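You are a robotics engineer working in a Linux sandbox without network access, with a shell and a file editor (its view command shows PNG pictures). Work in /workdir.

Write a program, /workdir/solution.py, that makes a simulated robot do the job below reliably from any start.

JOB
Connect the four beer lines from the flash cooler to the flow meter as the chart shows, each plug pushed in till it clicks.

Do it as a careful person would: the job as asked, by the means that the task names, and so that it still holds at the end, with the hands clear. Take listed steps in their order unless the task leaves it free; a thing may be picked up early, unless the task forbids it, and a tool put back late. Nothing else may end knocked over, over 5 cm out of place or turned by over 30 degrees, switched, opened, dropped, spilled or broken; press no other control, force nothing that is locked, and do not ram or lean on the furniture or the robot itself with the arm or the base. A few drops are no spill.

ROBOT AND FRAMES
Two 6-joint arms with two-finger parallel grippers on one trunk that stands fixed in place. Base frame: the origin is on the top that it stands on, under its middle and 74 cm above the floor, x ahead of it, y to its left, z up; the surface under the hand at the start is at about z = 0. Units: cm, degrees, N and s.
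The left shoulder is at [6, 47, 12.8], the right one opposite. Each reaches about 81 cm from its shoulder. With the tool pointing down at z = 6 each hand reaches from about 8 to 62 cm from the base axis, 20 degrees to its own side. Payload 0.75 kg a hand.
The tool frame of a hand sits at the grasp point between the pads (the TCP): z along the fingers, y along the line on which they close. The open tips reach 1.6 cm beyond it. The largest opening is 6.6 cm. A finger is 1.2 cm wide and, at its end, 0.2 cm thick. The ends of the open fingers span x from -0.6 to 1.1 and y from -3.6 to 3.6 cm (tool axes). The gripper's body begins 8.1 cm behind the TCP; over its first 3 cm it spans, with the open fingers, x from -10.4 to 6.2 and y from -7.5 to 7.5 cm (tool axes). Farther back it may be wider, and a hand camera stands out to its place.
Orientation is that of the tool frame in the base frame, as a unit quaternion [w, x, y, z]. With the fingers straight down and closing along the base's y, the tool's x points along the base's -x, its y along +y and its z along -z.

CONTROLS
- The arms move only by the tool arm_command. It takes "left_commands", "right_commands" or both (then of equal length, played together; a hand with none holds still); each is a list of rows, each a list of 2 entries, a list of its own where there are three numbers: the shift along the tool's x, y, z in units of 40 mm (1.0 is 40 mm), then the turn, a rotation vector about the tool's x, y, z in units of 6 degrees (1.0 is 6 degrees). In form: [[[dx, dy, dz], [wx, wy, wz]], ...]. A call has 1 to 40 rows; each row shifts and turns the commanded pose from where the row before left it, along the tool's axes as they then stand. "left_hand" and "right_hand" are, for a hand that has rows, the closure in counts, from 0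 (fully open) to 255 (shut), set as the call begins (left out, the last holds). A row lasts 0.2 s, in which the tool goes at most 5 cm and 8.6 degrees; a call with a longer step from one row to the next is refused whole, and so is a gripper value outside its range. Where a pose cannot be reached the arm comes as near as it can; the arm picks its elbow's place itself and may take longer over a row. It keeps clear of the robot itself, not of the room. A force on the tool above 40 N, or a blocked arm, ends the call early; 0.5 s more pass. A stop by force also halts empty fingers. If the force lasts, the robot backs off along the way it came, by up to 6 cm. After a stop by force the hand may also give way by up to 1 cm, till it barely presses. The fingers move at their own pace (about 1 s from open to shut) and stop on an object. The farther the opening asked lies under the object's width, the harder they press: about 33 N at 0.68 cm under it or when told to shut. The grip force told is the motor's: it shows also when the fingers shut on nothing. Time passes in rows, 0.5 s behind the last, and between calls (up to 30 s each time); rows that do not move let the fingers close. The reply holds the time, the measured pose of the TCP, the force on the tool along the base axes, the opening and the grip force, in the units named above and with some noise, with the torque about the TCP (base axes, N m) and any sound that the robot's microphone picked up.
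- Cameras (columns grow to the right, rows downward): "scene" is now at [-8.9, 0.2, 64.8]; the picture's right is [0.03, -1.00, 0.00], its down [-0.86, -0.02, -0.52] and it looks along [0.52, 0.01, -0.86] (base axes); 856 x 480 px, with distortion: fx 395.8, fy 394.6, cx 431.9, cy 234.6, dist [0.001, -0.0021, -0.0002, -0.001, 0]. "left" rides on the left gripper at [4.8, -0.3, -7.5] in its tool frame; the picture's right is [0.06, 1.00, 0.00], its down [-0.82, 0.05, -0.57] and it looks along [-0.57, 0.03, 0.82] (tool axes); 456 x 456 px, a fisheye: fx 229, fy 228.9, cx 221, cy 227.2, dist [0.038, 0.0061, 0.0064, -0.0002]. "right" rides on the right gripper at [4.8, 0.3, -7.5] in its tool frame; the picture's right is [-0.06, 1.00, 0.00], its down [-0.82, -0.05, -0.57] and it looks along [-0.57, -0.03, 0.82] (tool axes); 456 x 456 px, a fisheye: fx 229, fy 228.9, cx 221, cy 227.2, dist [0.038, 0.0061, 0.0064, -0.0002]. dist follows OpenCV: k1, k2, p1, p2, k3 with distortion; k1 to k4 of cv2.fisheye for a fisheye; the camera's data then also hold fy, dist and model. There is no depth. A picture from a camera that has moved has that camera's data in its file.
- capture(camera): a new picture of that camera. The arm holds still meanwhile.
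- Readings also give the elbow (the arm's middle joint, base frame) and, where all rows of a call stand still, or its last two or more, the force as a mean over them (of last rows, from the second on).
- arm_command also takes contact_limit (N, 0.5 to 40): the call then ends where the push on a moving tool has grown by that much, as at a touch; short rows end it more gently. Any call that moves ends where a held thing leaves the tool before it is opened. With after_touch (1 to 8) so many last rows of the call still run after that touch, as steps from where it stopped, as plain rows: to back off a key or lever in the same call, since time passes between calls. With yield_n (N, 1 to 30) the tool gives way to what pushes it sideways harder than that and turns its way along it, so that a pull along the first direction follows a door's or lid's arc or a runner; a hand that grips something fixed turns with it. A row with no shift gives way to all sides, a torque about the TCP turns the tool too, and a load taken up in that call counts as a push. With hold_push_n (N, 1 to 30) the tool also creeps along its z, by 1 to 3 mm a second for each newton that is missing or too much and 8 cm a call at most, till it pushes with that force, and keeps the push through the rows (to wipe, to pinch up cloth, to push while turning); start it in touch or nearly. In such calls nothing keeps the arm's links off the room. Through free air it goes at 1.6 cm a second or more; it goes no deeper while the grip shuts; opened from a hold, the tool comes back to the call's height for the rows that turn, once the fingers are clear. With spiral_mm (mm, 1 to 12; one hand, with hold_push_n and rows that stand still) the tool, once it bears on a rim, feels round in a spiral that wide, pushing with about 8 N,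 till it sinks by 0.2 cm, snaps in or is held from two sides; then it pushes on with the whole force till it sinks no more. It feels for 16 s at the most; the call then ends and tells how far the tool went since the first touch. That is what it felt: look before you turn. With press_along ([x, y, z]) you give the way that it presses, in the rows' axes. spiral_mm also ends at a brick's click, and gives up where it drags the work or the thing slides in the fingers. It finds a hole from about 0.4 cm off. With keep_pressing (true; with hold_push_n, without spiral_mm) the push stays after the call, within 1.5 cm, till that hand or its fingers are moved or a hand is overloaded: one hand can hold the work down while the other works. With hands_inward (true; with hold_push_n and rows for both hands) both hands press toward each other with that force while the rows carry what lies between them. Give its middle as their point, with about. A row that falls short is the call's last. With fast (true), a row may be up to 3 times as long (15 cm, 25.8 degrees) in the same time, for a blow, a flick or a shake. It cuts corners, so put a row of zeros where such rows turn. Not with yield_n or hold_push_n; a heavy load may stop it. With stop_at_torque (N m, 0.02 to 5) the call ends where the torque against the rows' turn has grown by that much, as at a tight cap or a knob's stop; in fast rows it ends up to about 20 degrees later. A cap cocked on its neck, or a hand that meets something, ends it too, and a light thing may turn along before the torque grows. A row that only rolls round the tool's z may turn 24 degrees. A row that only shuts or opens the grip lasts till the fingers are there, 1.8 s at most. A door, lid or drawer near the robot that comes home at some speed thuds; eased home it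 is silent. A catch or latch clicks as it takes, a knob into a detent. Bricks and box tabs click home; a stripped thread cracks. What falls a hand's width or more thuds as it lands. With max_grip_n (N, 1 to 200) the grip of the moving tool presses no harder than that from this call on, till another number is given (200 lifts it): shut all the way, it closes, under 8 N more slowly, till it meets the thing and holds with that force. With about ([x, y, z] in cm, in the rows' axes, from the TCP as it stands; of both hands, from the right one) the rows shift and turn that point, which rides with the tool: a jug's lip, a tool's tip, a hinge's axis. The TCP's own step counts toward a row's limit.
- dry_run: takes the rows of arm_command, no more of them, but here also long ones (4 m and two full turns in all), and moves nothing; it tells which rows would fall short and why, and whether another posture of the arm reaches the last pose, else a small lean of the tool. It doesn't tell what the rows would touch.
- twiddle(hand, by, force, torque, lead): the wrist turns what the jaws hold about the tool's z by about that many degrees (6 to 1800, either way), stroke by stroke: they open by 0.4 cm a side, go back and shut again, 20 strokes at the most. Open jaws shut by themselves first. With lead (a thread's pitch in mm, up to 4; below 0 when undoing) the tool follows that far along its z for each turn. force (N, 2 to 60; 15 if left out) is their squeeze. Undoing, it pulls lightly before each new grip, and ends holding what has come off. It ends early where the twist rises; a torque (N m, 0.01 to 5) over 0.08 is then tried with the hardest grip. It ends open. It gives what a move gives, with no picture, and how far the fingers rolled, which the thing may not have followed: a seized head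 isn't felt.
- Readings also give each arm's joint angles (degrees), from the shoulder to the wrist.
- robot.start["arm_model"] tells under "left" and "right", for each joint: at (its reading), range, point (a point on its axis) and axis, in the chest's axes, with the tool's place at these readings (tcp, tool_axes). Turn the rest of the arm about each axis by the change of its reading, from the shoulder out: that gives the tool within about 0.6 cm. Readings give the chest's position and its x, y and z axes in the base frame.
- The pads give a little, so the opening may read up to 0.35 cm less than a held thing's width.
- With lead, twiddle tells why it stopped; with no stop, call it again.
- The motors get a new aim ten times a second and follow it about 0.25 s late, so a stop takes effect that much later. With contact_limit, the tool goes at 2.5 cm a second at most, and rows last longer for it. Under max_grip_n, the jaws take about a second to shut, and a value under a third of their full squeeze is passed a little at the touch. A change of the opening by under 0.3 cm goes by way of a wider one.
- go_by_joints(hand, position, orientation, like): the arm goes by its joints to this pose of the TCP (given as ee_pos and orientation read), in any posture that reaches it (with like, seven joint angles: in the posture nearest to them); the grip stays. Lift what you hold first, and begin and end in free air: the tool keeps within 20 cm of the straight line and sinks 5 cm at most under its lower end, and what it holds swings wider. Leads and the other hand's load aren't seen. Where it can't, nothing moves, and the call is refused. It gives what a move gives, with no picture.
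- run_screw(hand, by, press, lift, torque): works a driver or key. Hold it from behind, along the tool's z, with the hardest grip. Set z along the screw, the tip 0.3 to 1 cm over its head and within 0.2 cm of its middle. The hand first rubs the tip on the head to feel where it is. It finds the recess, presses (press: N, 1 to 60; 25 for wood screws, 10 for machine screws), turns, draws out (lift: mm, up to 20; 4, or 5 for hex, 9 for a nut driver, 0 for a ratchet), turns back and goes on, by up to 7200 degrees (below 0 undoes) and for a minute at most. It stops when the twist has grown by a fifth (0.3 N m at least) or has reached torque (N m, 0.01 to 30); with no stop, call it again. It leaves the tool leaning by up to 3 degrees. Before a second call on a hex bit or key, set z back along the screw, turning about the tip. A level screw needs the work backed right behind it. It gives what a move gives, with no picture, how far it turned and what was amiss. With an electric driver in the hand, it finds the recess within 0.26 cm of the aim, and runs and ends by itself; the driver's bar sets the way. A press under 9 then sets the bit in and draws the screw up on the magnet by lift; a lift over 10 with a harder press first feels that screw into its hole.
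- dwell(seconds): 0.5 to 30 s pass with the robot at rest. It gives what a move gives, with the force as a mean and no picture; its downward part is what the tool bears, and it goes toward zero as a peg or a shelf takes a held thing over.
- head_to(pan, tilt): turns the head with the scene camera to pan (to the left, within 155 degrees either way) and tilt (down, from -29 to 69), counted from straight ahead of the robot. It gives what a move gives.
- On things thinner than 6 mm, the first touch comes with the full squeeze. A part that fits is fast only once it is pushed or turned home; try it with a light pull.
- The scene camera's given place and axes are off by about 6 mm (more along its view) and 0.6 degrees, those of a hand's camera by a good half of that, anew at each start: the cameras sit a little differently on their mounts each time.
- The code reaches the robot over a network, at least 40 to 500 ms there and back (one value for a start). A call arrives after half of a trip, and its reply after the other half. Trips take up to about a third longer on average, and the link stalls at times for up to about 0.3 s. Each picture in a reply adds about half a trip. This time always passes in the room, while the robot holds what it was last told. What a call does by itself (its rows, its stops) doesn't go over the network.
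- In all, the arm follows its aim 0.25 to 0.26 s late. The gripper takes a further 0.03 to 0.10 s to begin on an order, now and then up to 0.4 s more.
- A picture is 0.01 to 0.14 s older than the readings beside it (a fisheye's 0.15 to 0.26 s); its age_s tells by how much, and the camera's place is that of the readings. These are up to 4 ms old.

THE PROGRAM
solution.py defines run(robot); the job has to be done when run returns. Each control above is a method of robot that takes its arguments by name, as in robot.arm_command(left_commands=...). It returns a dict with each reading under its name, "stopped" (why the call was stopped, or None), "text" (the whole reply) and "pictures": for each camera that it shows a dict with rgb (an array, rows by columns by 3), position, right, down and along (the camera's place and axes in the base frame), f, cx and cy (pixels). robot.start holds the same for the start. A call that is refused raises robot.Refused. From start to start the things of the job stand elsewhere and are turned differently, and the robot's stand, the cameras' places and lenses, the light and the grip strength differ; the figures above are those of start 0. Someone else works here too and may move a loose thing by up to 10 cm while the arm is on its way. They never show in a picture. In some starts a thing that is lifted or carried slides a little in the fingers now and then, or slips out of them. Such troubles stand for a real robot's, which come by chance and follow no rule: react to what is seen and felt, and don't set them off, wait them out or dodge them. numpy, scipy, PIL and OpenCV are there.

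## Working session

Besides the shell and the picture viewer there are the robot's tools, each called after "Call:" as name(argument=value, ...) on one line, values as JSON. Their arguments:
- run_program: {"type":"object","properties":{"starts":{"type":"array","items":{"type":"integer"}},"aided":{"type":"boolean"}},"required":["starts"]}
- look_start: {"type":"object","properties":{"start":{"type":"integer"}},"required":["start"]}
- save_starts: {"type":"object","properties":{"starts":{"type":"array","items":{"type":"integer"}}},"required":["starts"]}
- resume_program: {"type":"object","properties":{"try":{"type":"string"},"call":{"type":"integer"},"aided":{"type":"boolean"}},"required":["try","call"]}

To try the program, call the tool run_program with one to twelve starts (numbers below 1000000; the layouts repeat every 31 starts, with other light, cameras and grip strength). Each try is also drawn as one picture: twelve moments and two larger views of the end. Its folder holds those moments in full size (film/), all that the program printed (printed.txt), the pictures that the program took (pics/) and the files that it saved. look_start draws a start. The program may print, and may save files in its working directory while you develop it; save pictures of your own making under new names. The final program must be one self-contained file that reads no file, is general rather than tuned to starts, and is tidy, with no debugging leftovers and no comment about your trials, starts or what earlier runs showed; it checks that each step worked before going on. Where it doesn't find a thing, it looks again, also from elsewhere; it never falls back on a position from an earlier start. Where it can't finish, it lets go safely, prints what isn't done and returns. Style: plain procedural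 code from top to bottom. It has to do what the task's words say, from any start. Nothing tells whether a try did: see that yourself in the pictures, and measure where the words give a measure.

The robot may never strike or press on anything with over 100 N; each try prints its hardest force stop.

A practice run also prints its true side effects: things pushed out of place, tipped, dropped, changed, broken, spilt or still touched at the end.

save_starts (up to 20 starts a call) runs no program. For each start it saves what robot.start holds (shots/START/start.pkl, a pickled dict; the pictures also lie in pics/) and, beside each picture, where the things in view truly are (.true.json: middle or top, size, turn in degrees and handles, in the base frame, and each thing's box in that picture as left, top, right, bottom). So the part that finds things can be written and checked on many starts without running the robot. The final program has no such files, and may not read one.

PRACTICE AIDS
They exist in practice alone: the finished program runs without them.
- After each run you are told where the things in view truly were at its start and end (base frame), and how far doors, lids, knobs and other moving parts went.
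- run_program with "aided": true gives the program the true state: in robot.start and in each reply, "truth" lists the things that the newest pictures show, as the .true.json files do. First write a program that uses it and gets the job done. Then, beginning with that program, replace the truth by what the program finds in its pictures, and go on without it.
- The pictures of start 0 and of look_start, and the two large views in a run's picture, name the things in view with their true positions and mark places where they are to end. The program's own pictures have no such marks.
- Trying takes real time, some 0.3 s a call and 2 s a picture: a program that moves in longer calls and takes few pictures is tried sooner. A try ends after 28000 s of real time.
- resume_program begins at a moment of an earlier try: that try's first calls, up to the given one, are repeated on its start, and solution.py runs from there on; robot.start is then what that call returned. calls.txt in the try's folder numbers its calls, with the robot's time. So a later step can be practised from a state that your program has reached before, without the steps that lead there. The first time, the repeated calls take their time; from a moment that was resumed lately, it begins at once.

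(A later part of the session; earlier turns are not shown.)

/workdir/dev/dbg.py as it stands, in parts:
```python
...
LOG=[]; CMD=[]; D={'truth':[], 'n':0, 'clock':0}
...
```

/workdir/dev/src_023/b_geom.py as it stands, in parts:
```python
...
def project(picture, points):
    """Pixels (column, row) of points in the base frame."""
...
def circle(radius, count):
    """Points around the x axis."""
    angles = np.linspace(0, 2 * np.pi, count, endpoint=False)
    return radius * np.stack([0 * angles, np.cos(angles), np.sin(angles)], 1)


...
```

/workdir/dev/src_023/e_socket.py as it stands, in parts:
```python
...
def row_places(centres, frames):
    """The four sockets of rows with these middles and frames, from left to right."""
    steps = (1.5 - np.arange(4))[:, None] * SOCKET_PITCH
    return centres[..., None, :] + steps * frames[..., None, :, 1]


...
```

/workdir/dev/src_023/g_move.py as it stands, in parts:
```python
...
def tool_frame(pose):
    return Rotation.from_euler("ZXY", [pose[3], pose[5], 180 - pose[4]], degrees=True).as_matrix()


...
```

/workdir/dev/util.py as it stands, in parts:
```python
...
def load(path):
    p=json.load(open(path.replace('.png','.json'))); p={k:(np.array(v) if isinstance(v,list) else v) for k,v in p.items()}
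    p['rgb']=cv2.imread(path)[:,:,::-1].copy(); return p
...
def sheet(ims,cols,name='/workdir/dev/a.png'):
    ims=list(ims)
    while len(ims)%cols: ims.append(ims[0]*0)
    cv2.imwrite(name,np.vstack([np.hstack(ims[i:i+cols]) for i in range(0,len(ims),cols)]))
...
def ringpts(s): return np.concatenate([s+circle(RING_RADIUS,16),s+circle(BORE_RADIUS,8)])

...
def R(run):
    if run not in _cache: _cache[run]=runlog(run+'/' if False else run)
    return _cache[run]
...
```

```bash
cd /workdir; cat src/h_plan.py; cat dev/util.py dev/full.py dev/sum.py dev/build.sh
```

```text
# ---------------------------------------------------------------- planning
# Each hand has its own idea of where things are; its offset leads there from the head camera's.
# A plan names its kind ("plug in", "move" or "pull"), the hand, what it is to take and its poses on the way.

def hold_pose(centre, yaw, pitch, roll):
    """The pose at which the fingers lie on a level plug's body, or on a hose."""
    offset = [-0.1 - 0.018 * pitch, 0, HOLD_HEIGHT + 0.015 * abs(roll)]
    return np.r_[centre + turn("ZX", [yaw, roll]) @ offset, yaw, pitch, roll]


def row_of(rig, hand, name):
    """A unit's row of sockets as a hand finds it: its middle and its frame."""
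    return rig[hand]["rows"].get(name, (rig["rows"][name] + rig[hand]["offset"], np.eye(3)))


def socket_of(rig, hand, job):
    colour, name = job
    return row_places(*row_of(rig, hand, name))[CHART[colour][name]]


def socket_in_scene(rig, job):
    colour, name = job
    return row_places(rig["rows"][name], np.eye(3))[CHART[colour][name]]


def other_end(job):
    return job[0], "cooler" if job[1] == "meter" else "meter"


def outward(rig, job):
    """The side, 1 for left and -1 for right, on which a job's unit stands beside the other."""
    return np.sign(rig["rows"][job[1]][1] - rig["rows"][other_end(job)[1]][1])


def obstacles(rig, hand):
    """Boxes (low corner, high corner) around the robot, the units, what stands near them and the plugs that are in."""
    boxes = [row_of(rig, hand, name)[0] + box for name in KEEP_OUT for box in np.array(KEEP_OUT[name])]
    boxes += [socket_of(rig, hand, job) + [[-4, -0.8, -0.8], [0, 0.8, 0.8]] for job in rig["plugged"]]
    return np.array(boxes + ROBOT_BOXES)


def clearance(rig, hand, poses):
    """The least room that the hand has along a route, after an allowance for the error of its readings."""
    boxes, balls = obstacles(rig, hand), np.concatenate([HAND_BALLS, np.multiply(HAND_BALLS, [1, -1, 1, 1])])
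    passed = [pose for first, last in zip(poses, poses[1:]) for pose in between(first, last, 3, 12)]
    points = np.array([pose[:3] + balls[:, :3] @ tool_frame(pose).T for pose in passed])[:, :, None]
    outside = np.maximum(boxes[:, 0] - points, points - boxes[:, 1])
    distances = np.linalg.norm(np.maximum(outside, 0), axis=3) + np.minimum(outside.max(3), 0)
    return float((distances.min((0, 2)) - balls[:, 3] - 0.3 - 0.06 * np.abs(balls[:, 2])).min())


def route_score(rig, hand, poses, tight=0):
    """Above 0 if the hand can go through these poses from its parking place. The last tight ones may near a unit."""
    room = clearance(rig, hand, poses[:len(poses) - tight])
    if room < 0:
        return room
    margin = route_margin(rig[hand]["chain"], rig[hand]["parked"], [PARK[hand]] + poses)
    return min(margin, 6 * room, 14)


def way_down(rig, grasp):
    """Poses from high up to a grasp on the table. The second, for a first look, keeps well off the units."""
    above, face = raised(grasp, 7), rig["rows"]["meter"][0]
    above[0] -= 2.5 * ramp(grasp[0], face - 16, face - 10)
    return [np.r_[min(above[0], face - 12), above[1], 20, grasp[3], min(grasp[4], 30), grasp[5]],
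            above, raised(grasp, HOVER), grasp]


def way_across(rig, grasp, goal):
    """Poses that lift a plug, draw it back from the units and turn it above a goal."""
    back = rig["rows"]["meter"][0] - 17
    return [raised(grasp, 7),
            np.r_[min(grasp[0], back), 0.85 * grasp[1] + 0.15 * goal[1], 13, grasp[3], min(grasp[4], 30), grasp[5]],
            np.r_[min(goal[0], back), goal[1], 13, goal[3], min(goal[4], 30), goal[5]]]


def way_in(rig, hand, job, pitch, roll):
    """Poses that bring a held plug in front of a job's socket, and into it."""
    way = row_of(rig, hand, job[1])[1][:, 0]
    home = hold_pose(socket_of(rig, hand, job) - (BODY_HALF + 0.4) * way, heading(way), pitch, roll)
    return [shifted(home, [-14, 0, 9]), shifted(home, [-8, 0, 3]), home]


def best_plan(rig, job, plans):
    """The plan with the best score, or None. It counts against a plan if its hand and lean have failed at this job."""
    def worth(plan):
        alike = [1 + np.sum(np.abs(grasp - plan["down"][-1])[4:] < 4)
                 for failed, hand, grasp in rig["failures"] if (failed, hand) == (job, plan["hand"])]
        return plan["score"] - 3 * sum(alike)

    return max(plans, key=worth, default=None)


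def first_good(plans):
    """The first good one among a few of these plans, else the best of them, or None."""
    found = []
    for plan in itertools.islice(filter(None, plans), 6):
        if plan["score"] > GOOD_PLAN:
            return plan
        found.append(plan)
    return max(found, key=lambda plan: plan["score"], default=None)


def plan_plugging(rig, job, place, yaw):
    """The best plan that takes a plug from the table straight to its socket, or None."""
    plans = []
    for hand, pitch in itertools.product(HANDS, PITCHES[job[1]]):
        if job[1] not in rig[hand]["rows"]:
            continue
        centre = place + rig[hand]["offset"] * [1, 1, 0]
        grasps = [way_down(rig, hold_pose(centre, yaw, pitch, roll)) for roll in ROLLS if abs(roll) <= 20]
        entries = [way_in(rig, hand, job, pitch, roll) for roll in (0, -12, 12, -24, 24)]
        down = max(grasps, key=lambda poses: route_score(rig, hand, poses) - 0.02 * abs(poses[-1][5]) ** 1.7)
        entry = max(entries, key=lambda poses: route_score(rig, hand, poses, 1) - 0.15 * abs(poses[-1][5]))
        across = way_across(rig, down[-1], entry[1]) + [entry[1]]
        score = route_score(rig, hand, down + across + [entry[2]], 1)
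        if score > 0:
            aside = abs(entry[-1][1] - rig[hand]["chain"]["point"][0, 1])
            score -= 0.2 * abs(down[-1][5]) + 0.05 * abs(entry[-1][5]) + 0.04 * pitch + 0.7 * max(aside - PUSH_REACH, 0)
            plans.append({"kind": "plug in", "hand": hand, "centre": centre, "yaw": yaw, "down": down, "across": across,
                          "score": score})
    return best_plan(rig, job, plans)


def plan_transfer(rig, job, kind, place, yaw, rest_place, rest_yaw):
    """The best plan that takes a plug or a hose from one place on the table to another, or None."""
    plans, rolls = [], [roll for roll in ROLLS if kind == "move" or abs(roll) <= 20]
    for hand, flip, pitch, roll in itertools.product(HANDS, (0, -180, 180), (5, 25, 45), rolls):
        offset = rig[hand]["offset"] * [1, 1, 0]
        down = way_down(rig, hold_pose(place + offset, yaw + flip, pitch, roll))
        if abs(yaw + flip) > 200 or route_score(rig, hand, down) <= 0:
            continue
        rest = hold_pose(rest_place + offset, yaw + flip + wrapped(rest_yaw - yaw), pitch, 0)
        across = way_across(rig, down[-1], rest) + [raised(rest, 3)]
        score = route_score(rig, hand, down + across + [rest])
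        if score > 0:
            plans.append({"kind": kind, "hand": hand, "centre": place + offset, "yaw": yaw, "down": down, "across": across,
                          "score": score - 0.008 * roll ** 2 - 0.02 * abs(flip) - 0.05 * abs(pitch - 20)})
    return best_plan(rig, job, plans)


def bare_share(rig, places, ahead, aside):
    """How much of the table is bare within these distances of each place."""
    around = np.array(list(itertools.product(np.linspace(-ahead, ahead, 21), np.linspace(-aside, aside, 21), [0])))
    return sample(rig["masks"]["table"], project(rig["scene"], places[:, None] + around)).mean(1)


def resting_places(rig, job, near):
    """Places and yaws on the bare table from which a plug can be taken straight to its socket, the best first."""
    socket, side = socket_in_scene(rig, job), outward(rig, job)
    places = np.array([[socket[0] - back, socket[1] + side * aside, BODY_RADIUS]
                       for aside, back in itertools.product(range(-6, 22, 3), range(13, 29, 3))])
    if other_end(job) in rig["plugged"]:
        places = places[np.linalg.norm(places - socket_in_scene(rig, other_end(job)), axis=1) < LINE_REACH]
    for index in np.argsort(np.linalg.norm(places - near, axis=1) - 100 * bare_share(rig, places, 2.5, 5))[:16]:
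        plans = [plan_plugging(rig, job, places[index], side * yaw) for yaw in (65, 95)]
        if all(plan and plan["score"] > GOOD_PLAN for plan in plans):
            yield places[index], side * 70


def plan_moving(rig, job, place, yaw):
    """A plan that lays a plug where it can be taken to its socket from, or None."""
    rests = itertools.islice(resting_places(rig, job, place), 4)
    return first_good(plan_transfer(rig, job, "move", place, yaw, *rest) for rest in rests)


def free_hose(rig, job):
    """Places and yaws at which a job's hose can be taken: off the units, and where it no longer hangs from a socket."""
    middle, hung = np.mean(list(rig["rows"].values()), 0), other_end(job) in rig["plugged"]
    return [(spot, yaw) for _, spot, yaw in find_hose(rig["scene"], rig["masks"], job[0], middle - [25, 0, 0], 42)
            if spot[0] < middle[0] - 2 and not (hung and np.linalg.norm(spot - socket_in_scene(rig, other_end(job))) < 14)]


def pulling_goals(rig, job, place, spot):
    """Where to take a hose from a spot so that its plug, trailing from a place, comes to lie best; the best first."""
    middle, length = np.mean(list(rig["rows"].values()), 0), np.linalg.norm(spot - place)
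    goals = np.array([[middle[0] - back, middle[1] + aside, HOSE_RADIUS]
                      for back, aside in itertools.product(range(14, 36, 3), range(-28, 31, 3))])
    if other_end(job) in rig["plugged"]:
        anchor = socket_in_scene(rig, other_end(job))
        goals = goals[np.linalg.norm(goals - anchor, axis=1) < max(LINE_REACH - length, np.linalg.norm(spot - anchor))]
    goals = goals[np.linalg.norm(goals - place, axis=1) > length + 5]
    ends = goals + length * unit(place - goals)
    wanted = socket_in_scene(rig, job) + [-22, 4 * outward(rig, job), 0]
    cost = (np.linalg.norm((ends - wanted) * [1, 0.5, 0], axis=1) + 0.2 * np.linalg.norm(goals - spot, axis=1)
            + 2 * np.maximum(ends[:, 0] - middle[0] + 13, 0))
    return goals[np.argsort(cost - 20 * bare_share(rig, ends, 4, 4))] if len(goals) else goals


def plan_pulling(rig, job, place, _):
    """A plan that draws a plug into the open by its hose, or None. A plug without a place is at the hose's far end.

    The hose is taken near the plug, where it crosses no other and has not been missed before.
    """
    def trouble(found):
        missed = sum(failed == job and np.linalg.norm((grasp[:3] - found[0])[:2]) < 4 for failed, _, grasp in rig["failures"])
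        return np.linalg.norm(found[0] - place) + 8 * missed - 60 * bare_share(rig, found[0][None], 4, 4)[0]

    anchor, spots = socket_in_scene(rig, other_end(job)) * [1, 1, 0], free_hose(rig, job)
    if spots and place is None:
        end = max((spot for spot, _ in spots), key=lambda spot: np.linalg.norm(spot - anchor))
        place = end + 6 * unit(end - anchor)
    return first_good(plan_transfer(rig, job, "pull", spot, yaw, goal, yaw) for spot, yaw in sorted(spots, key=trouble)
                      if 5 < np.linalg.norm(spot - place) < 35 for goal in pulling_goals(rig, job, place, spot)[:5:4])
import glob, json, pickle, sys, time, cv2, numpy as np
np.set_printoptions(precision=2,suppress=True,linewidth=160)
exec(''.join(open(f).read() for f in sorted(glob.glob('/workdir/src/*.py'))))
def load(path):
    p=json.load(open(path.replace('.png','.json'))); p={k:(np.array(v) if isinstance(v,list) else v) for k,v in p.items()}
    p['rgb']=cv2.imread(path)[:,:,::-1].copy(); return p
def pic(run,n,cam): return load(glob.glob(f'/workdir/runs/{run}*/pics/{n:03d}_{cam}.png')[0])
def draw_plug(p,c,F,w=70,k=5,gamma=0.7,flip=True):
    m=project(p,c).astype(int); o=m-w//2
    im=cv2.getRectSubPix(p['rgb'][:,:,::-1].copy(),(w,w),(float(o[0]+(w-1)/2),float(o[1]+(w-1)/2)))
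    im=cv2.resize((255*(im/255.)**gamma).astype(np.uint8),None,fx=k,fy=k,interpolation=cv2.INTER_CUBIC)
    a=np.radians(np.arange(8)*45+22.5)
    for u0,u1,r in ((-BODY_HALF,BODY_HALF,BODY_RADIUS),(TIP,TIP,STEM_RADIUS)):
        for u in (u0,u1):
            q=(project(p,c+np.c_[a*0+u,np.cos(a)*r/.924,np.sin(a)*r/.924]@F.T)-o+.5)*k-.5
            for x in q: cv2.circle(im,tuple(np.round(x).astype(int)),2,(255,0,255),-1)
    return im[::-1,::-1].copy() if flip else im
def sheet(ims,cols,name='/workdir/dev/a.png'):
    ims=list(ims)
    while len(ims)%cols: ims.append(ims[0]*0)
    cv2.imwrite(name,np.vstack([np.hstack(ims[i:i+cols]) for i in range(0,len(ims),cols)]))
def runlog(run):
    LOG,CMD,rig=pickle.load(open(sorted(glob.glob(f'/workdir/runs/{run}*/log.pkl'),key=len)[0],'rb'))
    P={}
    for l in LOG:
        if l[0]=='pic':
            p=dict(l[3]); p['rgb']=cv2.imdecode(p['rgb'],1); p['truth']=l[5]; p['cam']=l[2]
            if l[4]: p.update(l[4]); p['position']=p['position']+tool_frame(p['pose'])@p['camera']
            P[l[1]]=p
    return LOG,CMD,rig,P
def crop(p,c,w=110,k=3,gamma=0.7,marks=(),text=''):
    m=project(p,c).astype(int); o=m-w//2
    im=cv2.getRectSubPix(p['rgb'][:,:,::-1].copy(),(w,w),(float(o[0]+(w-1)/2),float(o[1]+(w-1)/2)))
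    im=cv2.resize((255*(im/255.)**gamma).astype(np.uint8),None,fx=k,fy=k,interpolation=cv2.INTER_CUBIC)
    for pts,col in marks:
        for x in (project(p,pts)-o+.5)*k-.5: cv2.circle(im,tuple(np.round(x).astype(int)),1,col,-1)
    if p['model']=='fisheye': im=im[::-1,::-1].copy()
    cv2.putText(im,text,(3,15),0,.5,(0,255,255),1); return im
def plugpts(c,F):
    a=np.radians(np.arange(8)*45+22.5)
    return np.concatenate([c+np.c_[a*0+u,np.cos(a)*r/.924,np.sin(a)*r/.924]@F.T for u,r in ((-BODY_HALF,.8),(BODY_HALF,.8),(TIP,.37))])
def ringpts(s): return np.concatenate([s+circle(RING_RADIUS,16),s+circle(BORE_RADIUS,8)])

_cache={}
def R(run):
    if run not in _cache: _cache[run]=runlog(run+'/' if False else run)
    return _cache[run]
def show(items,cols=5,w=130,k=2.4,gamma=0.7):
    ims=[]
    for run,n in items:
        LOG,CMD,rig,P=R(run); p=P[n]
        fits=[l for l in LOG if l[0]=='fit_plug' and l[1]==n]; socks=[l for l in LOG if l[0]=='fit_socket' and l[1]==n and l[3] is not None]
        marks=[(plugpts(*l[3][:2]),(255,0,255)) for l in fits]+[(ringpts(l[3]),(0,255,0)) for l in socks]
        c=fits[-1][3][0] if fits else None
        if c is None:
            l=[l for l in LOG if l[0]=='fit_plug' and l[1]<n][-1]; c=l[3][0]
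        ims.append(crop(p,c,w,k,gamma,marks,'%s %d'%(run[-7:],n)))
    sheet(ims,cols)
def fits():
    S=pickle.load(open('/workdir/dev/fits.pkl','rb'))
    return S
def pic_of(s):
    p=dict(s['p']); p['rgb']=cv2.imdecode(p['png'],1); return p
exec(open('dev/util.py').read())
# full.py run:n ...  whole hand pictures
ims=[]
for a in sys.argv[1:]:
    run,n=a.split(':'); LOG,CMD,rig,P=R(run); p=P[int(n)]
    im=p['rgb'][:,:,::-1].copy()
    for l in LOG:
        if l[0]=='fit_plug' and l[1]==int(n):
            for x in project(p,plugpts(*l[3][:2])): cv2.circle(im,tuple(np.round(x).astype(int)),0,(255,0,255),-1)
    im=(255*(im[::-1,::-1]/255.)**0.75).astype(np.uint8).copy()[40:400,48:408]; im=cv2.resize(im,None,fx=1.4,fy=1.4,interpolation=cv2.INTER_CUBIC)
    cv2.putText(im,a,(3,15),0,.6,(0,255,255),2); ims.append(im)
sheet(ims,3)
import sys,glob,re
for d in sorted(glob.glob('/workdir/runs/%s*/log.txt'%sys.argv[1]),key=lambda d:int(re.findall(r'start(\d+)',d)[0])):
    print('##',d.split('/')[-2]); cur=''
    for l in open(d):
        w=l.split(); n,t,k=w[:3]; rest=' '.join(w[3:])
        if k=='next_step':
            if cur: print(cur)
            m=re.search(r'\(\((\w+), (\w+)\), \{kind: (?=(\w+))[\w ]+, hand: (\w).*centre: \[(.*?)\].*score: (\S+)\}.*grasp \[(.*?)\]',rest)
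            if m:
                c=[float(x) for x in m[5].split()]; g=[float(x) for x in m[7].split()]
                cur='%s %s %s%s %s (%.0f,%.0f) %.0f/%.0f/%.0f'%(n,m[1][:3],m[2][0],m[4].upper(),'' if m[3]=='plug' else m[3].upper(),c[0],c[1],*g[3:])
            else: cur=n+' '+rest[10:60]
        elif k=='pick_up' and 'FAIL' in rest: cur+=' pick'+rest
        elif k=='slide_in': cur+=' in' if 'True' in rest else ' miss'
        elif k=='press' and w[4]=='5': cur+=' shake'
        elif k=='held_plug' and 'None' in rest: cur+=' nofit@'+n
        elif k=='aim_grasp' and 'None' in rest: cur+=' noaim'
        elif k=='move': cur+=' moveFAIL@'+n
        elif k=='enter_socket' and 'None' in rest: cur+=' enterFAIL'
        elif k=='push_till_click': cur+=' click' if 'True' in rest else ' noclick'
        elif k=='carry_out' and 'False' in rest: cur+=' FAILED'
        elif k=='!!' and 'snap' not in rest:
            e=re.sub(r"'hardest press[^']*',? ?",'',rest.split(' ',1)[1])
            if len(e)>3: cur+=' @'+n+re.sub(r'stopped in row \d+ \(\w+ hand\): ','',e)[2:34]
        elif k in('push_again','unhook','swing_to_parking','park','still_plugged'): cur+=' '+k.upper()+'@'+n
        elif k=='note': cur+=' <'+rest+'>'
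    print(cur)
#!/bin/bash
# build.sh [extra files appended after the sources]
cat /workdir/src/*.py "$@" > /workdir/solution.py
python3 -m py_compile /workdir/solution.py
```

```bash
cd /workdir; cat dev/dbg.py; python3 dev/sum.py 024_start146 | head -60
```

```text
# ======== debug helpers (never in the final file)
import pickle, traceback
np.set_printoptions(precision=2,suppress=True,linewidth=200)
LOG=[]; CMD=[]; D={'truth':[], 'n':0, 'clock':0}
def extra(r): return [l[:60] for l in r['text'].split('\n') if not l.startswith(('clock','left_','right_','chest','head ','left j','right j','stops so'))]
def things(r):
    T=r.get('truth') or []; return T['things'] if isinstance(T,dict) else T
def tplugs(T,col):
    P=[np.array(t['centre']) for t in T if t['name']==col+' line plug']
    E=[np.array(t['corners']) for t in T if t['name']==col+' beer line' and 'corners' in t]
    out=[]
    for c in P:
        a=np.zeros(3)
        if E:
            e=E[0][np.argmin(np.linalg.norm(E[0]-c,axis=1))]; a=(c-e)/np.linalg.norm(c-e)
        out.append((c,a))
    return sorted(out,key=lambda t:-t[0][1])
class Spy:
    def __init__(s,robot): s.r=robot; s.start=robot.start; s.Refused=robot.Refused
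    def __getattr__(s,name):
        def call(**k):
            r=getattr(s.r,name)(**k); D['n']+=1; D['clock']=r.get('clock',D['clock'])
            if name=='capture':
                D['truth']=things(r); p=dict(r['pictures'][k['camera']]); p['rgb']=cv2.imencode('.png',p['rgb'])[1] if k['camera']!='scene' else cv2.imencode('.jpg',p['rgb'],[cv2.IMWRITE_JPEG_QUALITY,98,cv2.IMWRITE_JPEG_SAMPLING_FACTOR,cv2.IMWRITE_JPEG_SAMPLING_FACTOR_444])[1]
                rig=D.get('rig'); a=rig.get(k['camera']) if rig and k['camera']!='scene' else None
                LOG.append(('pic',D['n'],k['camera'],p,None if a is None else {x:a[x] for x in ('pose','width','camera')},D['truth']))
            e=[l for l in extra(r) if l!='taken' and 'force on the tool changed' not in l and not l.startswith('stopped in row')] if name!='head_to' else []
            if r.get('stopped') and 'as much as was asked' not in r['stopped']: e.append(r['stopped'][:150])
            if e: say('!!',name,e)
            return r
        return call
OUT=open('log.txt','w')
def say(*a): print('%4d %4d'%(D['n'],D['clock']),*a,file=OUT,flush=True)
def short(v):
    if isinstance(v,(float,np.floating)): return '%.2f'%v
    if isinstance(v,np.ndarray): return 'ypr'+str(Rotation.from_matrix(v).as_euler('ZYX',degrees=True).round(1)) if v.shape==(3,3) else str(v)
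    if isinstance(v,(tuple,list)): return '('+', '.join(short(x) for x in v)+')'
    if isinstance(v,dict): return '{'+', '.join(k+': '+short(x) for k,x in v.items() if k not in ('down','across'))+'}'
    return str(v)
def watch(name,note=None):
    f=globals()[name]
    def g(*a,**k):
        r=f(*a,**k); t=note(a,r) if note else short(r)
        if t is not None: say(name,t)
        if name not in('make_rig','command','loose_plugs'): LOG.append((name,D['n'],[x for x in a if not isinstance(x,(dict,Spy)) and not (isinstance(x,np.ndarray) and x.size>50)],r))
        return r
    globals()[name]=g
def near_truth(col,c):
    P=tplugs(D['truth'],col)
    if not P: return ''
    c,a=min(P,key=lambda p:np.linalg.norm(p[0]-c)); return ' true %s %s'%(c,a)
def _rig(a,r): D['rig']=r
def _cmd(a,r):
    arm=a[0][a[1]]; CMD.append(dict(n=D['n'],hand=a[1],aim=a[2][-1],pose=arm['pose'],joints=arm['joints'],F=arm['force'],w=arm['width'],stopped=not r,rows=len(a[2])))
def _held(a,r):
    if r is None: return 'None'
    p=a[0][a[1]]['pose']; F=turn('ZX',[p[3],p[5]]); T=tool_frame(p)
    q=max(l[3][2] for l in LOG[-5:] if l[0]=='fit_plug')
    return 'q %.2f offset %s in-hand %s w %.2f tip %s'%(q,F.T@T@r[0],short(F.T@T@r[1]),a[0][a[1]]['width'],p[:3]+T@tip_of(r))
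watch('make_rig',_rig); watch('command',_cmd)
for n in ('camera_offset','rows_in_scene','fit_row','fit_socket','push_home','carry_out'): watch(n)
watch('enter_socket',lambda a,r: 'ok' if r else 'None')
watch('aim_grasp'); watch('hose_on_table'); watch('plug_on_table'); watch('levelled',lambda a,r: 'None' if r is None else '%.1f -> %.1f'%(pose_of(UP,a[2],0)[4],pose_of(UP,r,0)[4]))
watch('loose_plugs',lambda a,r: ' '.join('%s %s %.2f %s %d'%(*j,*v) for j,v in r.items()) or None)
watch('pick_up',lambda a,r: 'ok' if r else 'FAILED w %.2f'%a[0][a[1]['hand']]['width'])
watch('held_plug',_held)
watch('fit_plug',lambda a,r: short(r) if a[4][1]>.3 else None)
watch('move',lambda a,r: None if r else 'FAILED %s at %s F %s'%(a[2],a[0][a[1]]['pose'],a[0][a[1]]['force']))
watch('press',lambda a,r: 'f %.0f off %s F %s w %.2f'%(a[5],tool_point(a[0][a[1]],a[3])-(a[2][:3]+tool_frame(a[2])@a[3]),a[0][a[1]]['force'],a[0][a[1]]['width'])+' tcp %s'%a[0][a[1]]['pose'])
watch('bring_tip',lambda a,r: 'off %s'%(tool_point(a[0][a[1]],tip_of(a[2]))-a[3]))
watch('slide_in',lambda a,r: '%s off %s'%(r,tool_point(a[0][a[1]],tip_of(a[2]))-a[3]))
watch('touch',lambda a,r: '%s at %s'%(r,a[0][a[1]]['pose']))
watch('push_again',lambda a,r: '%s %s'%a[1]); watch('push_till_click'); watch('still_plugged',lambda a,r: None if r else 'OUT %s %s'%a[1]); watch('unhook',lambda a,r: 'to %s'%a[0][a[1]]['pose']); watch('swing_to_parking'); watch('park',lambda a,r: None if r else 'FAILED')
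watch('next_step',lambda a,r: '========== '+(short(r)+' grasp %s to %s'%(r[1]['down'][-1],r[1]['across'][-1]) if r else 'None'))
_run=run
def run(robot):
    try: _run(Spy(robot))
    except Exception: traceback.print_exc(file=__import__('sys').stdout)
    rig=D['rig']; pickle.dump((LOG,CMD,{k:v for k,v in rig.items() if k not in ('robot','scene','masks')}),open('log.pkl','wb'))
    print('DONE',len(rig['plugged']),'of 8 after',D['n'],'calls')
## 024_start146
25 yel mR  (42,-21) -80/22/20 shake in click
70 whi cL  (37,40) 100/45/-20 noaim pickFAILED w 2.61 FAILED
79 whi cL  (37,40) 100/45/-20 shake miss shake miss shake miss shake miss shake miss enterFAIL FAILED
175 yel cL  (34,39) 70/45/0 shake miss shake miss shake miss shake miss shake miss shake miss shake miss shake miss enterFAIL FAILED
298 whi mR  (33,-15) -90/22/0 in click
340 yel cL  (32,27) 0/45/0 shake miss shake miss shake miss shake miss shake miss enterFAIL FAILED
436 blu cL  (32,45) 80/45/0 shake miss shake miss shake miss shake miss shake miss shake miss shake miss shake miss enterFAIL FAILED
561 blu cL  (41,22) -40/45/20 shake miss shake miss shake miss shake miss shake miss shake miss shake miss shake miss enterFAIL FAILED
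684 blu mR  (23,-10) -90/22/0 in click
726 red mR  (11,-17) -100/22/-20 in click
769 blu cL MOVE (36,23) -20/25/10
795 blu cL  (35,18) -10/45/0 shake miss shake miss shake miss shake miss shake miss shake miss shake miss shake miss enterFAIL FAILED
918 red cL  (20,41) 70/45/20 in click
962 yel cL MOVE (30,30) 30/25/-10
988 yel cL  (30,39) 60/45/0 shake miss shake miss shake miss shake miss shake miss shake miss shake miss shake miss enterFAIL FAILED
1111 whi cL MOVE (17,32) 70/25/0
1137 whi cL  (21,32) 50/45/0 shake miss shake miss shake miss shake miss shake miss shake miss shake miss shake miss enterFAIL FAILED
1260 blu cL  (32,22) 20/45/0 shake miss shake miss shake miss shake miss shake miss shake miss shake miss shake miss enterFAIL FAILED
1383 yel cL  (33,37) 40/45/0 in click
1431 whi cL  (22,36) 80/45/0 noaim pickFAILED w 2.54 FAILED
1440 blu cL MOVE (35,12) -80/25/10
1466 blu cL  (39,12) -30/45/10 shake miss shake miss shake miss shake miss shake miss shake miss shake miss shake miss enterFAIL FAILED
1589 whi cL MOVE (22,36) 80/25/10
1615 blu cL  (25,15) -80/45/0 pickFAILED w 1.45 FAILED
1635 whi cL  (15,33) 100/45/10 noaim pickFAILED w 2.57 FAILED
1644 whi cL  (15,33) 100/45/10 noaim pickFAILED w 2.54 FAILED
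1653 whi cL MOVE (25,13) -70/25/-10 noaim pickFAILED w 2.55 FAILED
1662 whi cL PULL (21,21) -60/5/20
1688 whi cL  (26,41) 110/45/0 shake miss shake miss shake miss shake miss shake miss shake miss shake miss shake miss enterFAIL FAILED
1811 whi cL  (32,30) 10/45/0 shake miss shake miss shake miss shake miss shake miss enterFAIL FAILED
1907 blu cL MOVE (24,14) -90/25/-10
1933 blu cL  (36,13) -60/45/0 noaim pickFAILED w 2.54 FAILED
1942 blu cL  (36,13) -60/45/0 noaim pickFAILED w 2.58 FAILED
1951 whi cL MOVE (19,6) 60/5/10
1977 whi cL MOVE (17,28) -30/5/20
2003 whi cL  (20,32) 120/45/20 noaim pickFAILED w 2.56 FAILED
2012 whi cL  (20,32) 120/45/20 noaim pickFAILED w 2.57 FAILED
2021 whi cR PULL (33,1) 110/25/-10 moveFAIL@2037 FAILED
2046 whi cL PULL (23,28) -40/5/-10
2074 whi cL  (25,33) 130/45/10 noaim pickFAILED w 2.59 FAILED
2083 whi cL  (25,33) 130/45/10 noaim pickFAILED w 2.60 FAILED
2092 whi cL MOVE (25,33) 130/5/30
2118 whi cL  (19,32) 120/45/20 shake miss shake miss shake miss shake miss shake miss shake miss shake miss shake miss enterFAIL FAILED
2243 whi cL  (30,36) 70/45/0 shake miss shake miss shake miss shake miss shake miss shake miss shake miss shake miss enterFAIL FAILED
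2366 whi cL MOVE (32,30) 10/5/-10
2392 whi cL  (20,33) 100/45/10 shake miss shake miss shake miss shake miss shake miss shake miss shake miss shake miss enterFAIL FAILED
2515 whi cL  (29,36) 70/45/0 noaim pickFAILED w 2.57 FAILED
2524 whi cL MOVE (29,36) 70/5/-10 noclick PUSH_AGAIN@2559 noclick PUSH_AGAIN@2571 @2582the arm was blocked; the command noclick PUSH_AGAIN@2585 noclick PUSH_AGAIN@2599 noclick PUSH_AGAIN@2613 @2623the arm was blocked; the command noclick PUSH_AGAIN@2626
```

```bash
cd /workdir; head -60 runs/024_start146/log.txt | cut -c1-200; cat > dev/t27.py <<'E'
exec(open('dev/util.py').read())
# t27.py run:n ... survey pictures with the fitted row
ims=[]
for a in sys.argv[1:]:
    run,n=a.split(':'); LOG,CMD,rig,P=R(run); p=P[int(n)]
    im=p['rgb'][:,:,::-1].copy()
    im=cv2.resize((255*(im/255.)**0.75).astype(np.uint8),None,fx=1.6,fy=1.6,interpolation=cv2.INTER_CUBIC)
    for l in LOG:
        if l[0]=='fit_row' and l[1]==int(n) and l[3] is not None:
            for s in row_places(*l[3]):
                for x in (project(p,ringpts(s))+.5)*1.6-.5: cv2.circle(im,tuple(np.round(x).astype(int)),1,(255,0,255),-1)
        if l[0]=='fit_socket' and l[1]==int(n) and l[3] is not None:
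            for x in (project(p,ringpts(l[3]))+.5)*1.6-.5: cv2.circle(im,tuple(np.round(x).astype(int)),1,(0,255,0),-1)
    im=im[::-1,::-1].copy()
    cv2.putText(im,a,(3,15),0,.6,(0,255,255),2); ims.append(im)
sheet(ims,2)
E
python3 dev/t27.py 024_start146:12 024_start146:99 024_start146:104 024_start146:16
```

```text
   1    0 camera_offset ([-0.42  0.12  0.32], 0.63)
   3    2 camera_offset ([-0.42  0.08  0.35], 0.65)
   4    2 camera_offset ([-0.69  0.02  0.51], 0.65)
   6    4 camera_offset ([-0.69  0.06  0.49], 0.67)
   9    7 rows_in_scene {cooler: [48.25 27.25  5.  ], meter: [48. -3.  5.]}
  12   16 fit_row ([45.76 28.32  6.86], ypr[ 6.9  0.  -2.9])
  15   24 fit_row ([45.92 -1.98  3.92], ypr[ 3.6  0.  -3.1])
  21   58 fit_row ([46.12 -1.24  5.5 ], ypr[ 4.6  0.  -3. ])
  25   82 loose_plugs red cooler 0.99 [22.42 39.32  0.8 ] 80 red meter 0.97 [ 13.12 -17.98   0.8 ] -100
  25   82 loose_plugs white cooler 1.00 [39.22 39.32  0.8 ] 100 white meter 0.95 [ 34.42 -17.68   0.8 ] -90
  25   82 loose_plugs yellow meter 1.00 [ 44.02 -23.08   0.8 ] -80 yellow cooler 1.00 [34.42 33.62  0.8 ] 100
  25   82 loose_plugs blue cooler 0.98 [34.42 43.52  0.8 ] 80 blue meter 0.94 [ 23.32 -13.48   0.8 ] -100
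  25   82 next_step ========== ((yellow, meter), {kind: plug in, hand: right, centre: [ 42.15 -21.32   0.8 ], yaw: -80.00, score: 0.34}) grasp [ 41.56 -20.92   2.21 -80.    22.    20.  ] to [35.29  6.
  28   95 fit_plug ([ 43.03 -21.45   0.88], ypr[-76.6  -6.5   1.2], 0.65)
  28   95 fit_plug ([ 42.83 -21.29   1.19], ypr[-76.   -4.9   1.1], 0.64)
  28   95 fit_plug ([ 42.79 -21.28   1.2 ], ypr[-75.4  -4.6  23.8], 0.61)
  28   95 plug_on_table ([ 43.03 -21.45   0.88], -76.61)
  30   99 fit_plug ([ 42.97 -21.81   0.82], ypr[-75.4  -7.1   2. ], 0.65)
  30   99 fit_plug ([ 42.93 -21.75   0.89], ypr[-75.3  -6.6   2.1], 0.64)
  30   99 fit_plug ([ 42.95 -21.71   0.94], ypr[-75.9  -6.3  22.2], 0.61)
  30   99 plug_on_table ([ 42.97 -21.81   0.82], -75.42)
  30   99 aim_grasp ([ 42.97 -21.81   0.82], [ 42.35 -21.46   2.23 -75.42  22.    20.  ])
  33  106 touch True at [ 42.39 -21.4    2.38 -75.66  21.96  20.06]
  36  110 touch True at [ 42.39 -21.39   2.24 -75.77  22.07  19.89]
  39  113 held_plug q 0.52 offset [ 0.54  0.03 -1.47] in-hand ypr[-0.2 -6.5 -0.5] w 1.53 tip [ 43.66 -24.74   1.2 ]
  39  113 pick_up ok
  44  139 bring_tip off [-0.07  0.02 -0.01]
  45  139 held_plug q 0.49 offset [ 0.65  0.03 -1.53] in-hand ypr[-0.4 -6.1 -3.9] w 1.53 tip [41.03  6.58  3.69]
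  45  139 fit_socket [45.88  7.03  5.43]
  45  139 levelled 21.5 -> 21.5
  46  143 bring_tip off [0.04 0.01 0.02]
  47  144 bring_tip off [0.01 0.   0.06]
  48  145 touch True at [41.18  6.36  5.5   4.4  21.68 11.91]
  49  147 press f 4 off [ 1.47 -1.06  0.19] F [-3.6 -4.8 -0.8] w 1.53 tcp [42.63  5.39  5.67  3.12 21.99 11.79]
  50  148 touch True at [42.61  5.48  5.32  3.46 22.16 11.62]
  51  150 press f 4 off [ 0.01 -0.17 -0.37] F [-3.6  1.  -0.8] w 1.53 tcp [42.63  5.31  4.97  3.3  21.78 11.65]
  52  150 held_plug q 0.46 offset [ 0.64  0.02 -1.52] in-hand ypr[-0.6 -6.3 -3.5] w 1.53 tip [46.24  5.75  3.8 ]
  52  150 fit_socket [46.17  6.58  5.1 ]
  55  156 bring_tip off [0.04 0.17 0.7 ]
  56  157 bring_tip off [ 0.01 -0.02  0.14]
  57  158 bring_tip off [ 0.01 -0.05  0.03]
  58  159 bring_tip off [-0.04  0.08 -0.08]
  59  160 press f 0 off [-0.1  -0.02 -0.01] F [-6.  -7.9 -0.1] w 1.53 tcp [42.78  6.1   6.34  4.4  21.41 11.44]
  60  162 press f 3 off [-0.37 -0.03 -0.03] F [-12.3 -13.1   2.3] w 1.53 tcp [42.82  6.11  6.35  4.35 20.95 11.47]
  61  169 press f 5 off [ 0.41 -0.14 -0.03] F [-5.3 -2.2  1.1] w 1.48 tcp [43.61  6.01  6.31  4.23 21.54 11.71]
  61  169 slide_in True off [ 1.03 -0.07 -0.06]
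  61  169 enter_socket ok
  62  172 press f 16 off [ 0.13 -0.11  0.04] F [-20.2  -9.4   0.6] w 1.48 tcp [44.19  5.93  6.35  4.35 21.44 11.81]
  63  174 !! arm_command ['heard: snap', 'stopped in row 6 (right hand): the arm was blocked; the commanded pose is now the measured one']
  63  174 press f 21 off [ 0.46 -0.07  0.04] F [2.2 3.  4.3] w 1.48 tcp [44.52  5.97  6.35  4.49 21.68 11.78]
  64  175 push_till_click True
  64  175 push_home True
  66  179 carry_out True
  70  208 loose_plugs red cooler 0.99 [22.42 39.32  0.8 ] 80 red meter 0.96 [ 13.12 -17.98   0.8 ] -100
  70  208 loose_plugs white cooler 1.00 [39.22 39.02  0.8 ] 100 white meter 0.96 [ 34.42 -17.98   0.8 ] -90
  70  208 loose_plugs yellow cooler 0.96 [34.42 34.52  0.8 ] 110
  70  208 loose_plugs blue cooler 0.99 [34.42 43.52  0.8 ] 80 blue meter 0.94 [ 23.32 -13.48   0.8 ] -100
  70  208 next_step ========== ((white, cooler), {kind: plug in, hand: left, centre: [36.94 40.07  0.8 ], yaw: 100.00, score: -2.36}) grasp [ 36.59  39.08   2.21 100.    45.   -20.  ] to [34.84 30.73 
  73  219 plug_on_table None
  73  219 aim_grasp NoneTraceback (most recent call last):
  File "/workdir/dev/t27.py", line 5, in <module>
    run,n=a.split(':'); LOG,CMD,rig,P=R(run); p=P[int(n)]
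                                                ~^^^^^^^^
KeyError: 16
```

```bash
cd /workdir; python3 dev/t27.py 024_start146:12 024_start146:99 024_start146:104 024_start146:15; sed -n 60,130p runs/024_start146/log.txt | cut -c1-170
```

```text
  73  219 aim_grasp None
  73  219 pick_up FAILED w 2.61
  75  223 carry_out False
  79  234 loose_plugs red cooler 1.00 [22.42 39.32  0.8 ] 80 red meter 0.96 [ 13.12 -17.98   0.8 ] -100
  79  234 loose_plugs white meter 0.96 [ 34.42 -17.68   0.8 ] -90 white cooler 0.60 [39.22 39.32  0.8 ] 100
  79  234 loose_plugs yellow cooler 0.97 [34.42 34.52  0.8 ] 110
  79  234 loose_plugs blue cooler 0.99 [34.42 43.52  0.8 ] 80 blue meter 0.94 [ 23.32 -13.48   0.8 ] -100
  79  234 next_step ========== ((white, cooler), {kind: plug in, hand: left, centre: [36.94 40.37  0.8 ], yaw: 100.00, score: -2.31}) grasp [ 36.59  39.38   2.21 100.    
  82  246 fit_plug ([36.8  39.55  0.09], ypr[106.1  -2.5  -2.1], 0.61)
  82  246 fit_plug ([36.76 39.46  0.19], ypr[105.7  -2.   -1.6], 0.60)
  82  246 fit_plug ([36.69 39.27  0.39], ypr[105.   -0.9  23. ], 0.57)
  82  246 plug_on_table ([36.8  39.55  0.09], 106.12)
  84  251 fit_plug ([36.6  39.52  0.1 ], ypr[104.3  -0.9  -0.2], 0.54)
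  84  251 fit_plug ([36.6  39.47  0.13], ypr[104.3  -0.6  -0.4], 0.54)
  84  251 fit_plug ([36.64 39.52  0.11], ypr[104.3  -0.8  22.2], 0.48)
  84  251 plug_on_table ([36.6  39.52  0.1 ], 104.32)
  84  251 aim_grasp ([36.6  39.52  0.1 ], [ 36.32  38.51   1.51 104.32  45.   -20.  ])
  87  258 touch True at [ 36.39  38.38   1.73 104.47  44.89 -19.98]
  90  262 touch True at [ 36.47  38.34   1.58 104.47  44.89 -19.98]
  93  265 held_plug q 0.49 offset [ 1.16 -0.17 -1.52] in-hand ypr[-0.9  1.4  4.8] w 1.54 tip [36.13 42.57  0.21]
  93  265 pick_up ok
  98  283 bring_tip off [ 0.17 -0.12  0.2 ]
  99  283 held_plug q 0.42 offset [ 1.3  -0.02 -1.54] in-hand ypr[-1.2  1.4  9.1] w 1.54 tip [41.26 30.46  5.57]
  99  283 fit_socket [45.33 31.95  9.04]
  99  283 levelled 44.8 -> 44.8
 100  289 bring_tip off [-0.03 -0.02 -0.05]
 101  290 bring_tip off [-0.08  0.05 -0.05]
 102  294 touch True at [42.11 31.49  9.62  6.11 44.61  0.1 ]
 103  295 press f 4 off [-0.    0.02  0.01] F [-7.1  0.8 -0.1] w 1.54 tcp [42.11 31.5   9.63  6.15 44.62  0.2 ]
 104  295 held_plug q 0.48 offset [ 1.39 -0.02 -1.61] in-hand ypr[-1.1 -0.1 12.3] w 1.54 tip [46.48 31.9   8.03]
 104  295 fit_socket [46.49 31.78 10.66]
 107  301 bring_tip off [ 0.05 -0.13  0.12]
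 108  302 bring_tip off [0.01 0.01 0.04]
 109  303 bring_tip off [-0.06  0.02 -0.04]
 110  304 bring_tip off [ 0.06  0.02 -0.03]
 111  305 press f 0 off [-0.33 -0.15 -0.13] F [-9.1  1.9  1.6] w 1.54 tcp [42.1  31.27 12.21  6.3  44.36  0.28]
 112  306 press f 3 off [-0.36 -0.18 -0.18] F [-13.2   2.6   1.6] w 1.54 tcp [42.12 31.27 12.17  5.94 44.26  0.31]
 113  312 press f 5 off [-0.38 -0.04 -0.35] F [-18.6   2.8   0.9] w 1.53 tcp [42.12 31.37 12.    6.58 44.24  0.05]
 113  312 slide_in False off [-0.02  0.01 -0.36]
 116  316 bring_tip off [ 0.04 -0.    0.01]
 117  317 bring_tip off [ 0.12 -0.03  0.07]
 118  318 bring_tip off [-0.07 -0.1   0.02]
 119  319 bring_tip off [-0.05  0.07 -0.12]
 120  320 press f 0 off [-0.31 -0.24 -0.18] F [-9.2  2.8  0.1] w 1.53 tcp [42.12 31.23 12.14  5.56 44.27  0.59]
 121  321 press f 3 off [-0.37 -0.25 -0.2 ] F [-13.    1.9   0.6] w 1.53 tcp [42.13 31.22 12.13  5.66 44.12  0.55]
 122  327 press f 5 off [-0.38 -0.16 -0.3 ] F [-12.8   1.6  -0.3] w 1.53 tcp [42.13 31.29 12.04  5.86 44.02  0.72]
 122  327 slide_in False off [-0.01 -0.1  -0.34]
 124  330 levelled 44.8 -> 44.8
 125  331 bring_tip off [ 0.03 -0.03  0.1 ]
 126  333 bring_tip off [ 0.01 -0.02 -0.05]
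 127  335 touch True at [42.11 31.17 11.16  6.2  44.62  0.31]
 128  336 press f 4 off [-0.    0.08 -0.02] F [-7.7  1.6  0.3] w 1.53 tcp [42.12 31.24 11.17  6.28 44.27  0.54]
 129  336 held_plug q 0.51 offset [ 1.16 -0.01 -1.5 ] in-hand ypr[-1.  -1.2 16.2] w 1.53 tip [46.26 31.65  9.73]
 129  336 fit_socket None
 131  340 levelled 44.8 -> 44.8
 132  341 bring_tip off [-0.01  0.06  0.05]
 133  343 bring_tip off [ 0.1  -0.22 -0.02]
 134  345 touch True at [42.09 30.97 11.07  5.84 44.77  0.32]
 135  346 press f 4 off [0.   0.06 0.04] F [-7.3  1.  -0.9] w 1.53 tcp [42.09 31.01 11.1   6.03 44.89  0.49]
 136  346 held_plug q 0.52 offset [ 1.18  0.01 -1.51] in-hand ypr[-1.1 -1.3 18. ] w 1.53 tip [46.25 31.41  9.66]
 136  346 fit_socket [46.16 32.18 11.69]
 139  352 bring_tip off [ 0.07 -0.02  0.05]
 140  353 bring_tip off [-0.03 -0.1  -0.04]
 141  354 bring_tip off [ 0.03  0.02 -0.05]
 142  355 bring_tip off [ 0.   -0.08  0.03]
 143  357 press f 0 off [-0.2  -0.05 -0.1 ] F [-7.9  1.4  0.7] w 1.53 tcp [42.11 31.72 13.14  6.31 44.51  0.27]
 144  358 press f 3 off [-0.37 -0.1  -0.17] F [-15.9   1.1   2.3] w 1.53 tcp [42.14 31.7  13.08  6.2  44.37  0.32]
 145  364 press f 5 off [-0.39  0.05 -0.44] F [-14.5   1.2   0.9] w 1.53 tcp [42.14 31.84 12.82  6.35 44.26  0.39]
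 145  364 slide_in False off [ 0.13  0.08 -0.43]
 148  367 bring_tip off [-0.04  0.1  -0.03]
 149  369 bring_tip off [ 0.02 -0.23  0.15]
```

View /workdir/dev/a.png

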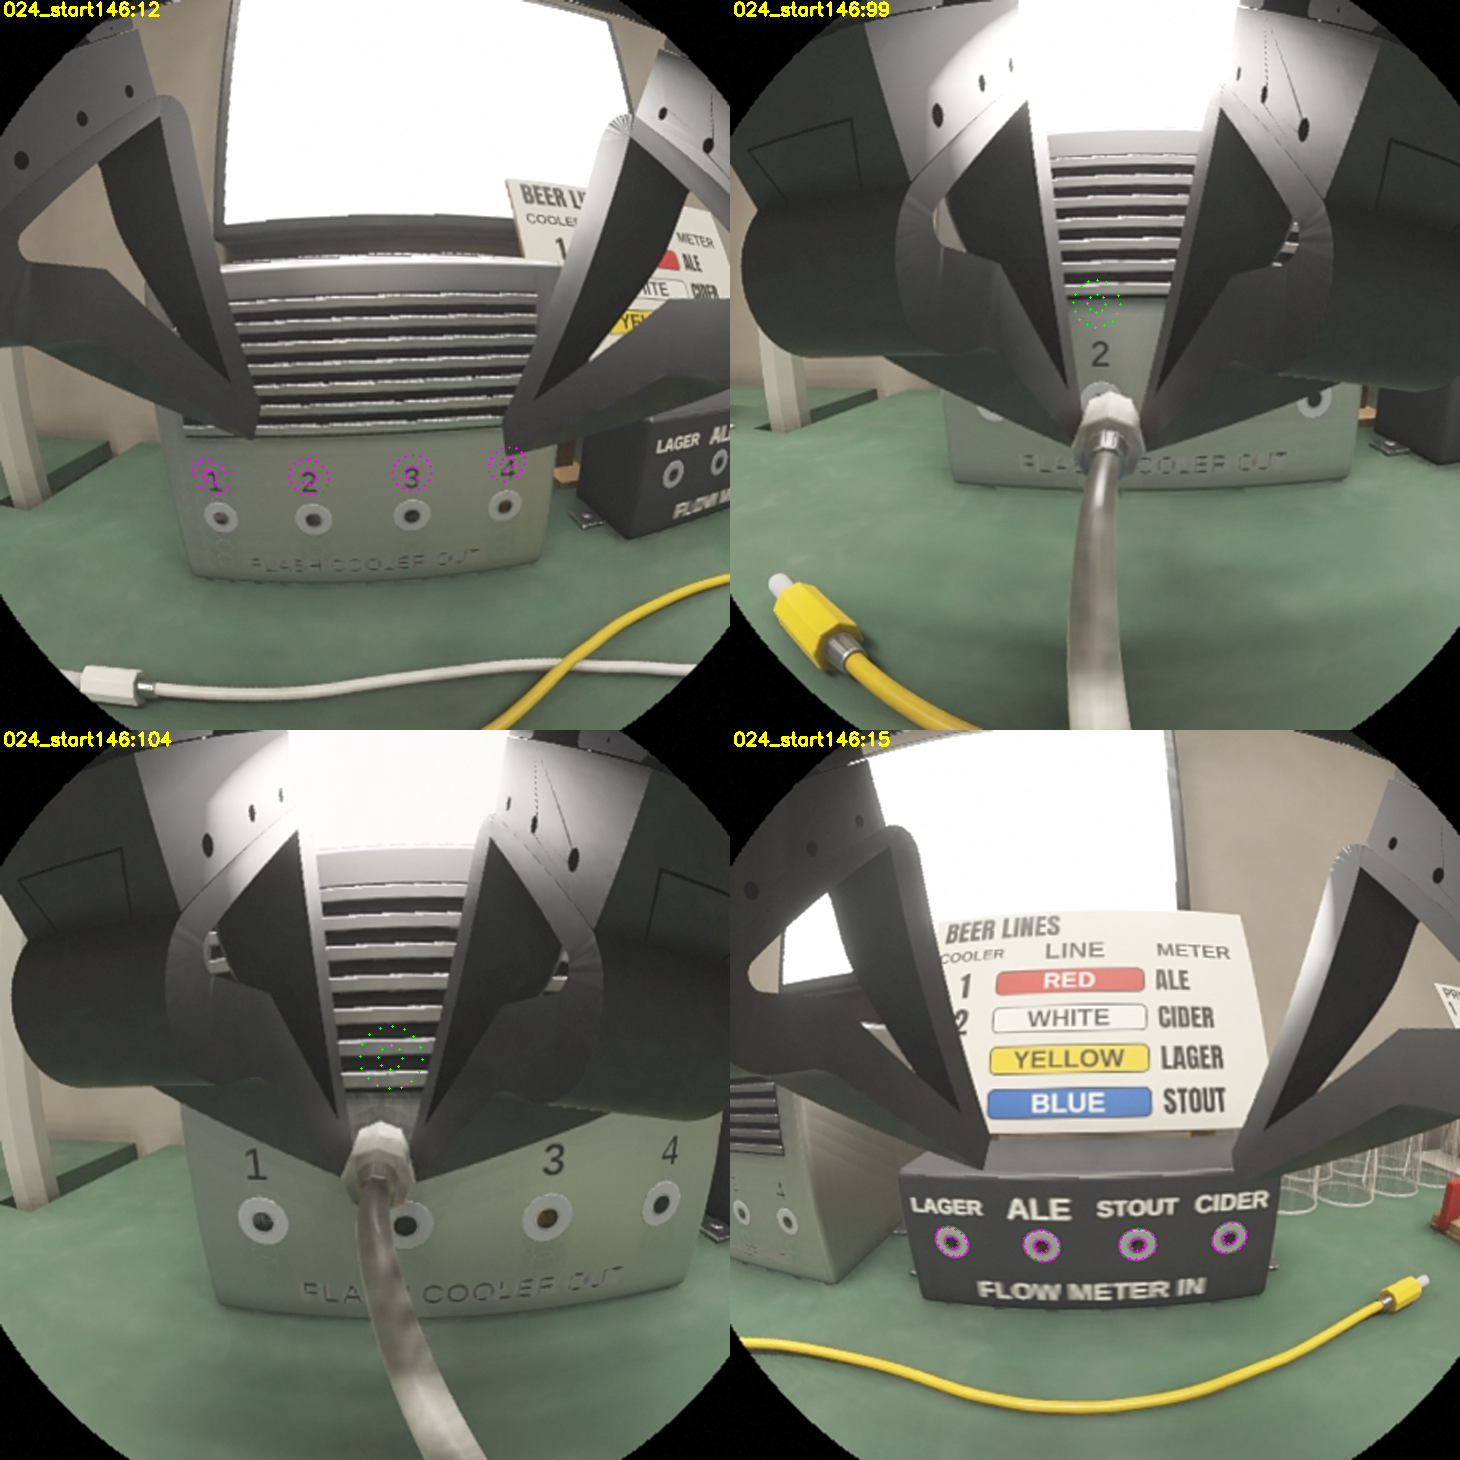

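```bash
cd /workdir; ls runs | sed 's/_start.*//' | sort | uniq -c | tr '\n' ' '; nproc; free -g | head -2; cat > dev/c1.py <<'E'
exec(open('dev/util.py').read())
import os
from multiprocessing import Pool
def one(d):
    try: LOG,CMD,rig=pickle.load(open(d,'rb'))
    except Exception as e: return [],[]
    pics={l[1]:l for l in LOG if l[0]=='pic'}
    def mk(n):
        l=pics[n]; p=dict(l[3]); p['png']=p.pop('rgb')
        if l[4]: p.update(l[4]); p['position']=p['position']+tool_frame(p['pose'])@p['camera']
        p['cam']=l[2]; return p
    rows=[];socks=[]
    for i,l in enumerate(LOG):
        if l[0]=='fit_row' and l[1] in pics: rows.append(dict(run=d.split('/')[-2],n=l[1],p=mk(l[1]),args=l[2],res=l[3]))
        if l[0]=='fit_socket' and l[1] in pics:
            h=[m for m in LOG[max(0,i-3):i] if m[0]=='held_plug']
            nxt=[(m[0],m[3] if m[0]=='slide_in' else None) for m in LOG[i+1:i+60] if m[0] in('slide_in','fit_socket','enter_socket')][:3]
            socks.append(dict(run=d.split('/')[-2],n=l[1],p=mk(l[1]),args=l[2],res=l[3],hold=h[-1][3] if h else None,nxt=nxt))
    return rows,socks
ds=[d for d in sorted(glob.glob('/workdir/runs/*/log.pkl')) if int(d.split('/')[-2][:3])>=12]
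with Pool(3) as P: out=P.map(one,ds)
rows=sum([o[0] for o in out],[]); socks=sum([o[1] for o in out],[])
pickle.dump(rows,open('dev/rows.pkl','wb')); pickle.dump(socks,open('dev/socks.pkl','wb')); print(len(ds),len(rows),len(socks))
E
python3 dev/c1.py
```

```text
      1 002       1 004       1 005       1 006       1 007       1 008       2 009       1 010       1 011       1 012       1 013       1 014       1 015       1 016       4 017       8 018       8 019       1 020       1 021      10 022      10 023      12 024 2
               total        used        free      shared  buff/cache   available
Mem:               3           0           3           0           0           3
57 161 852
```

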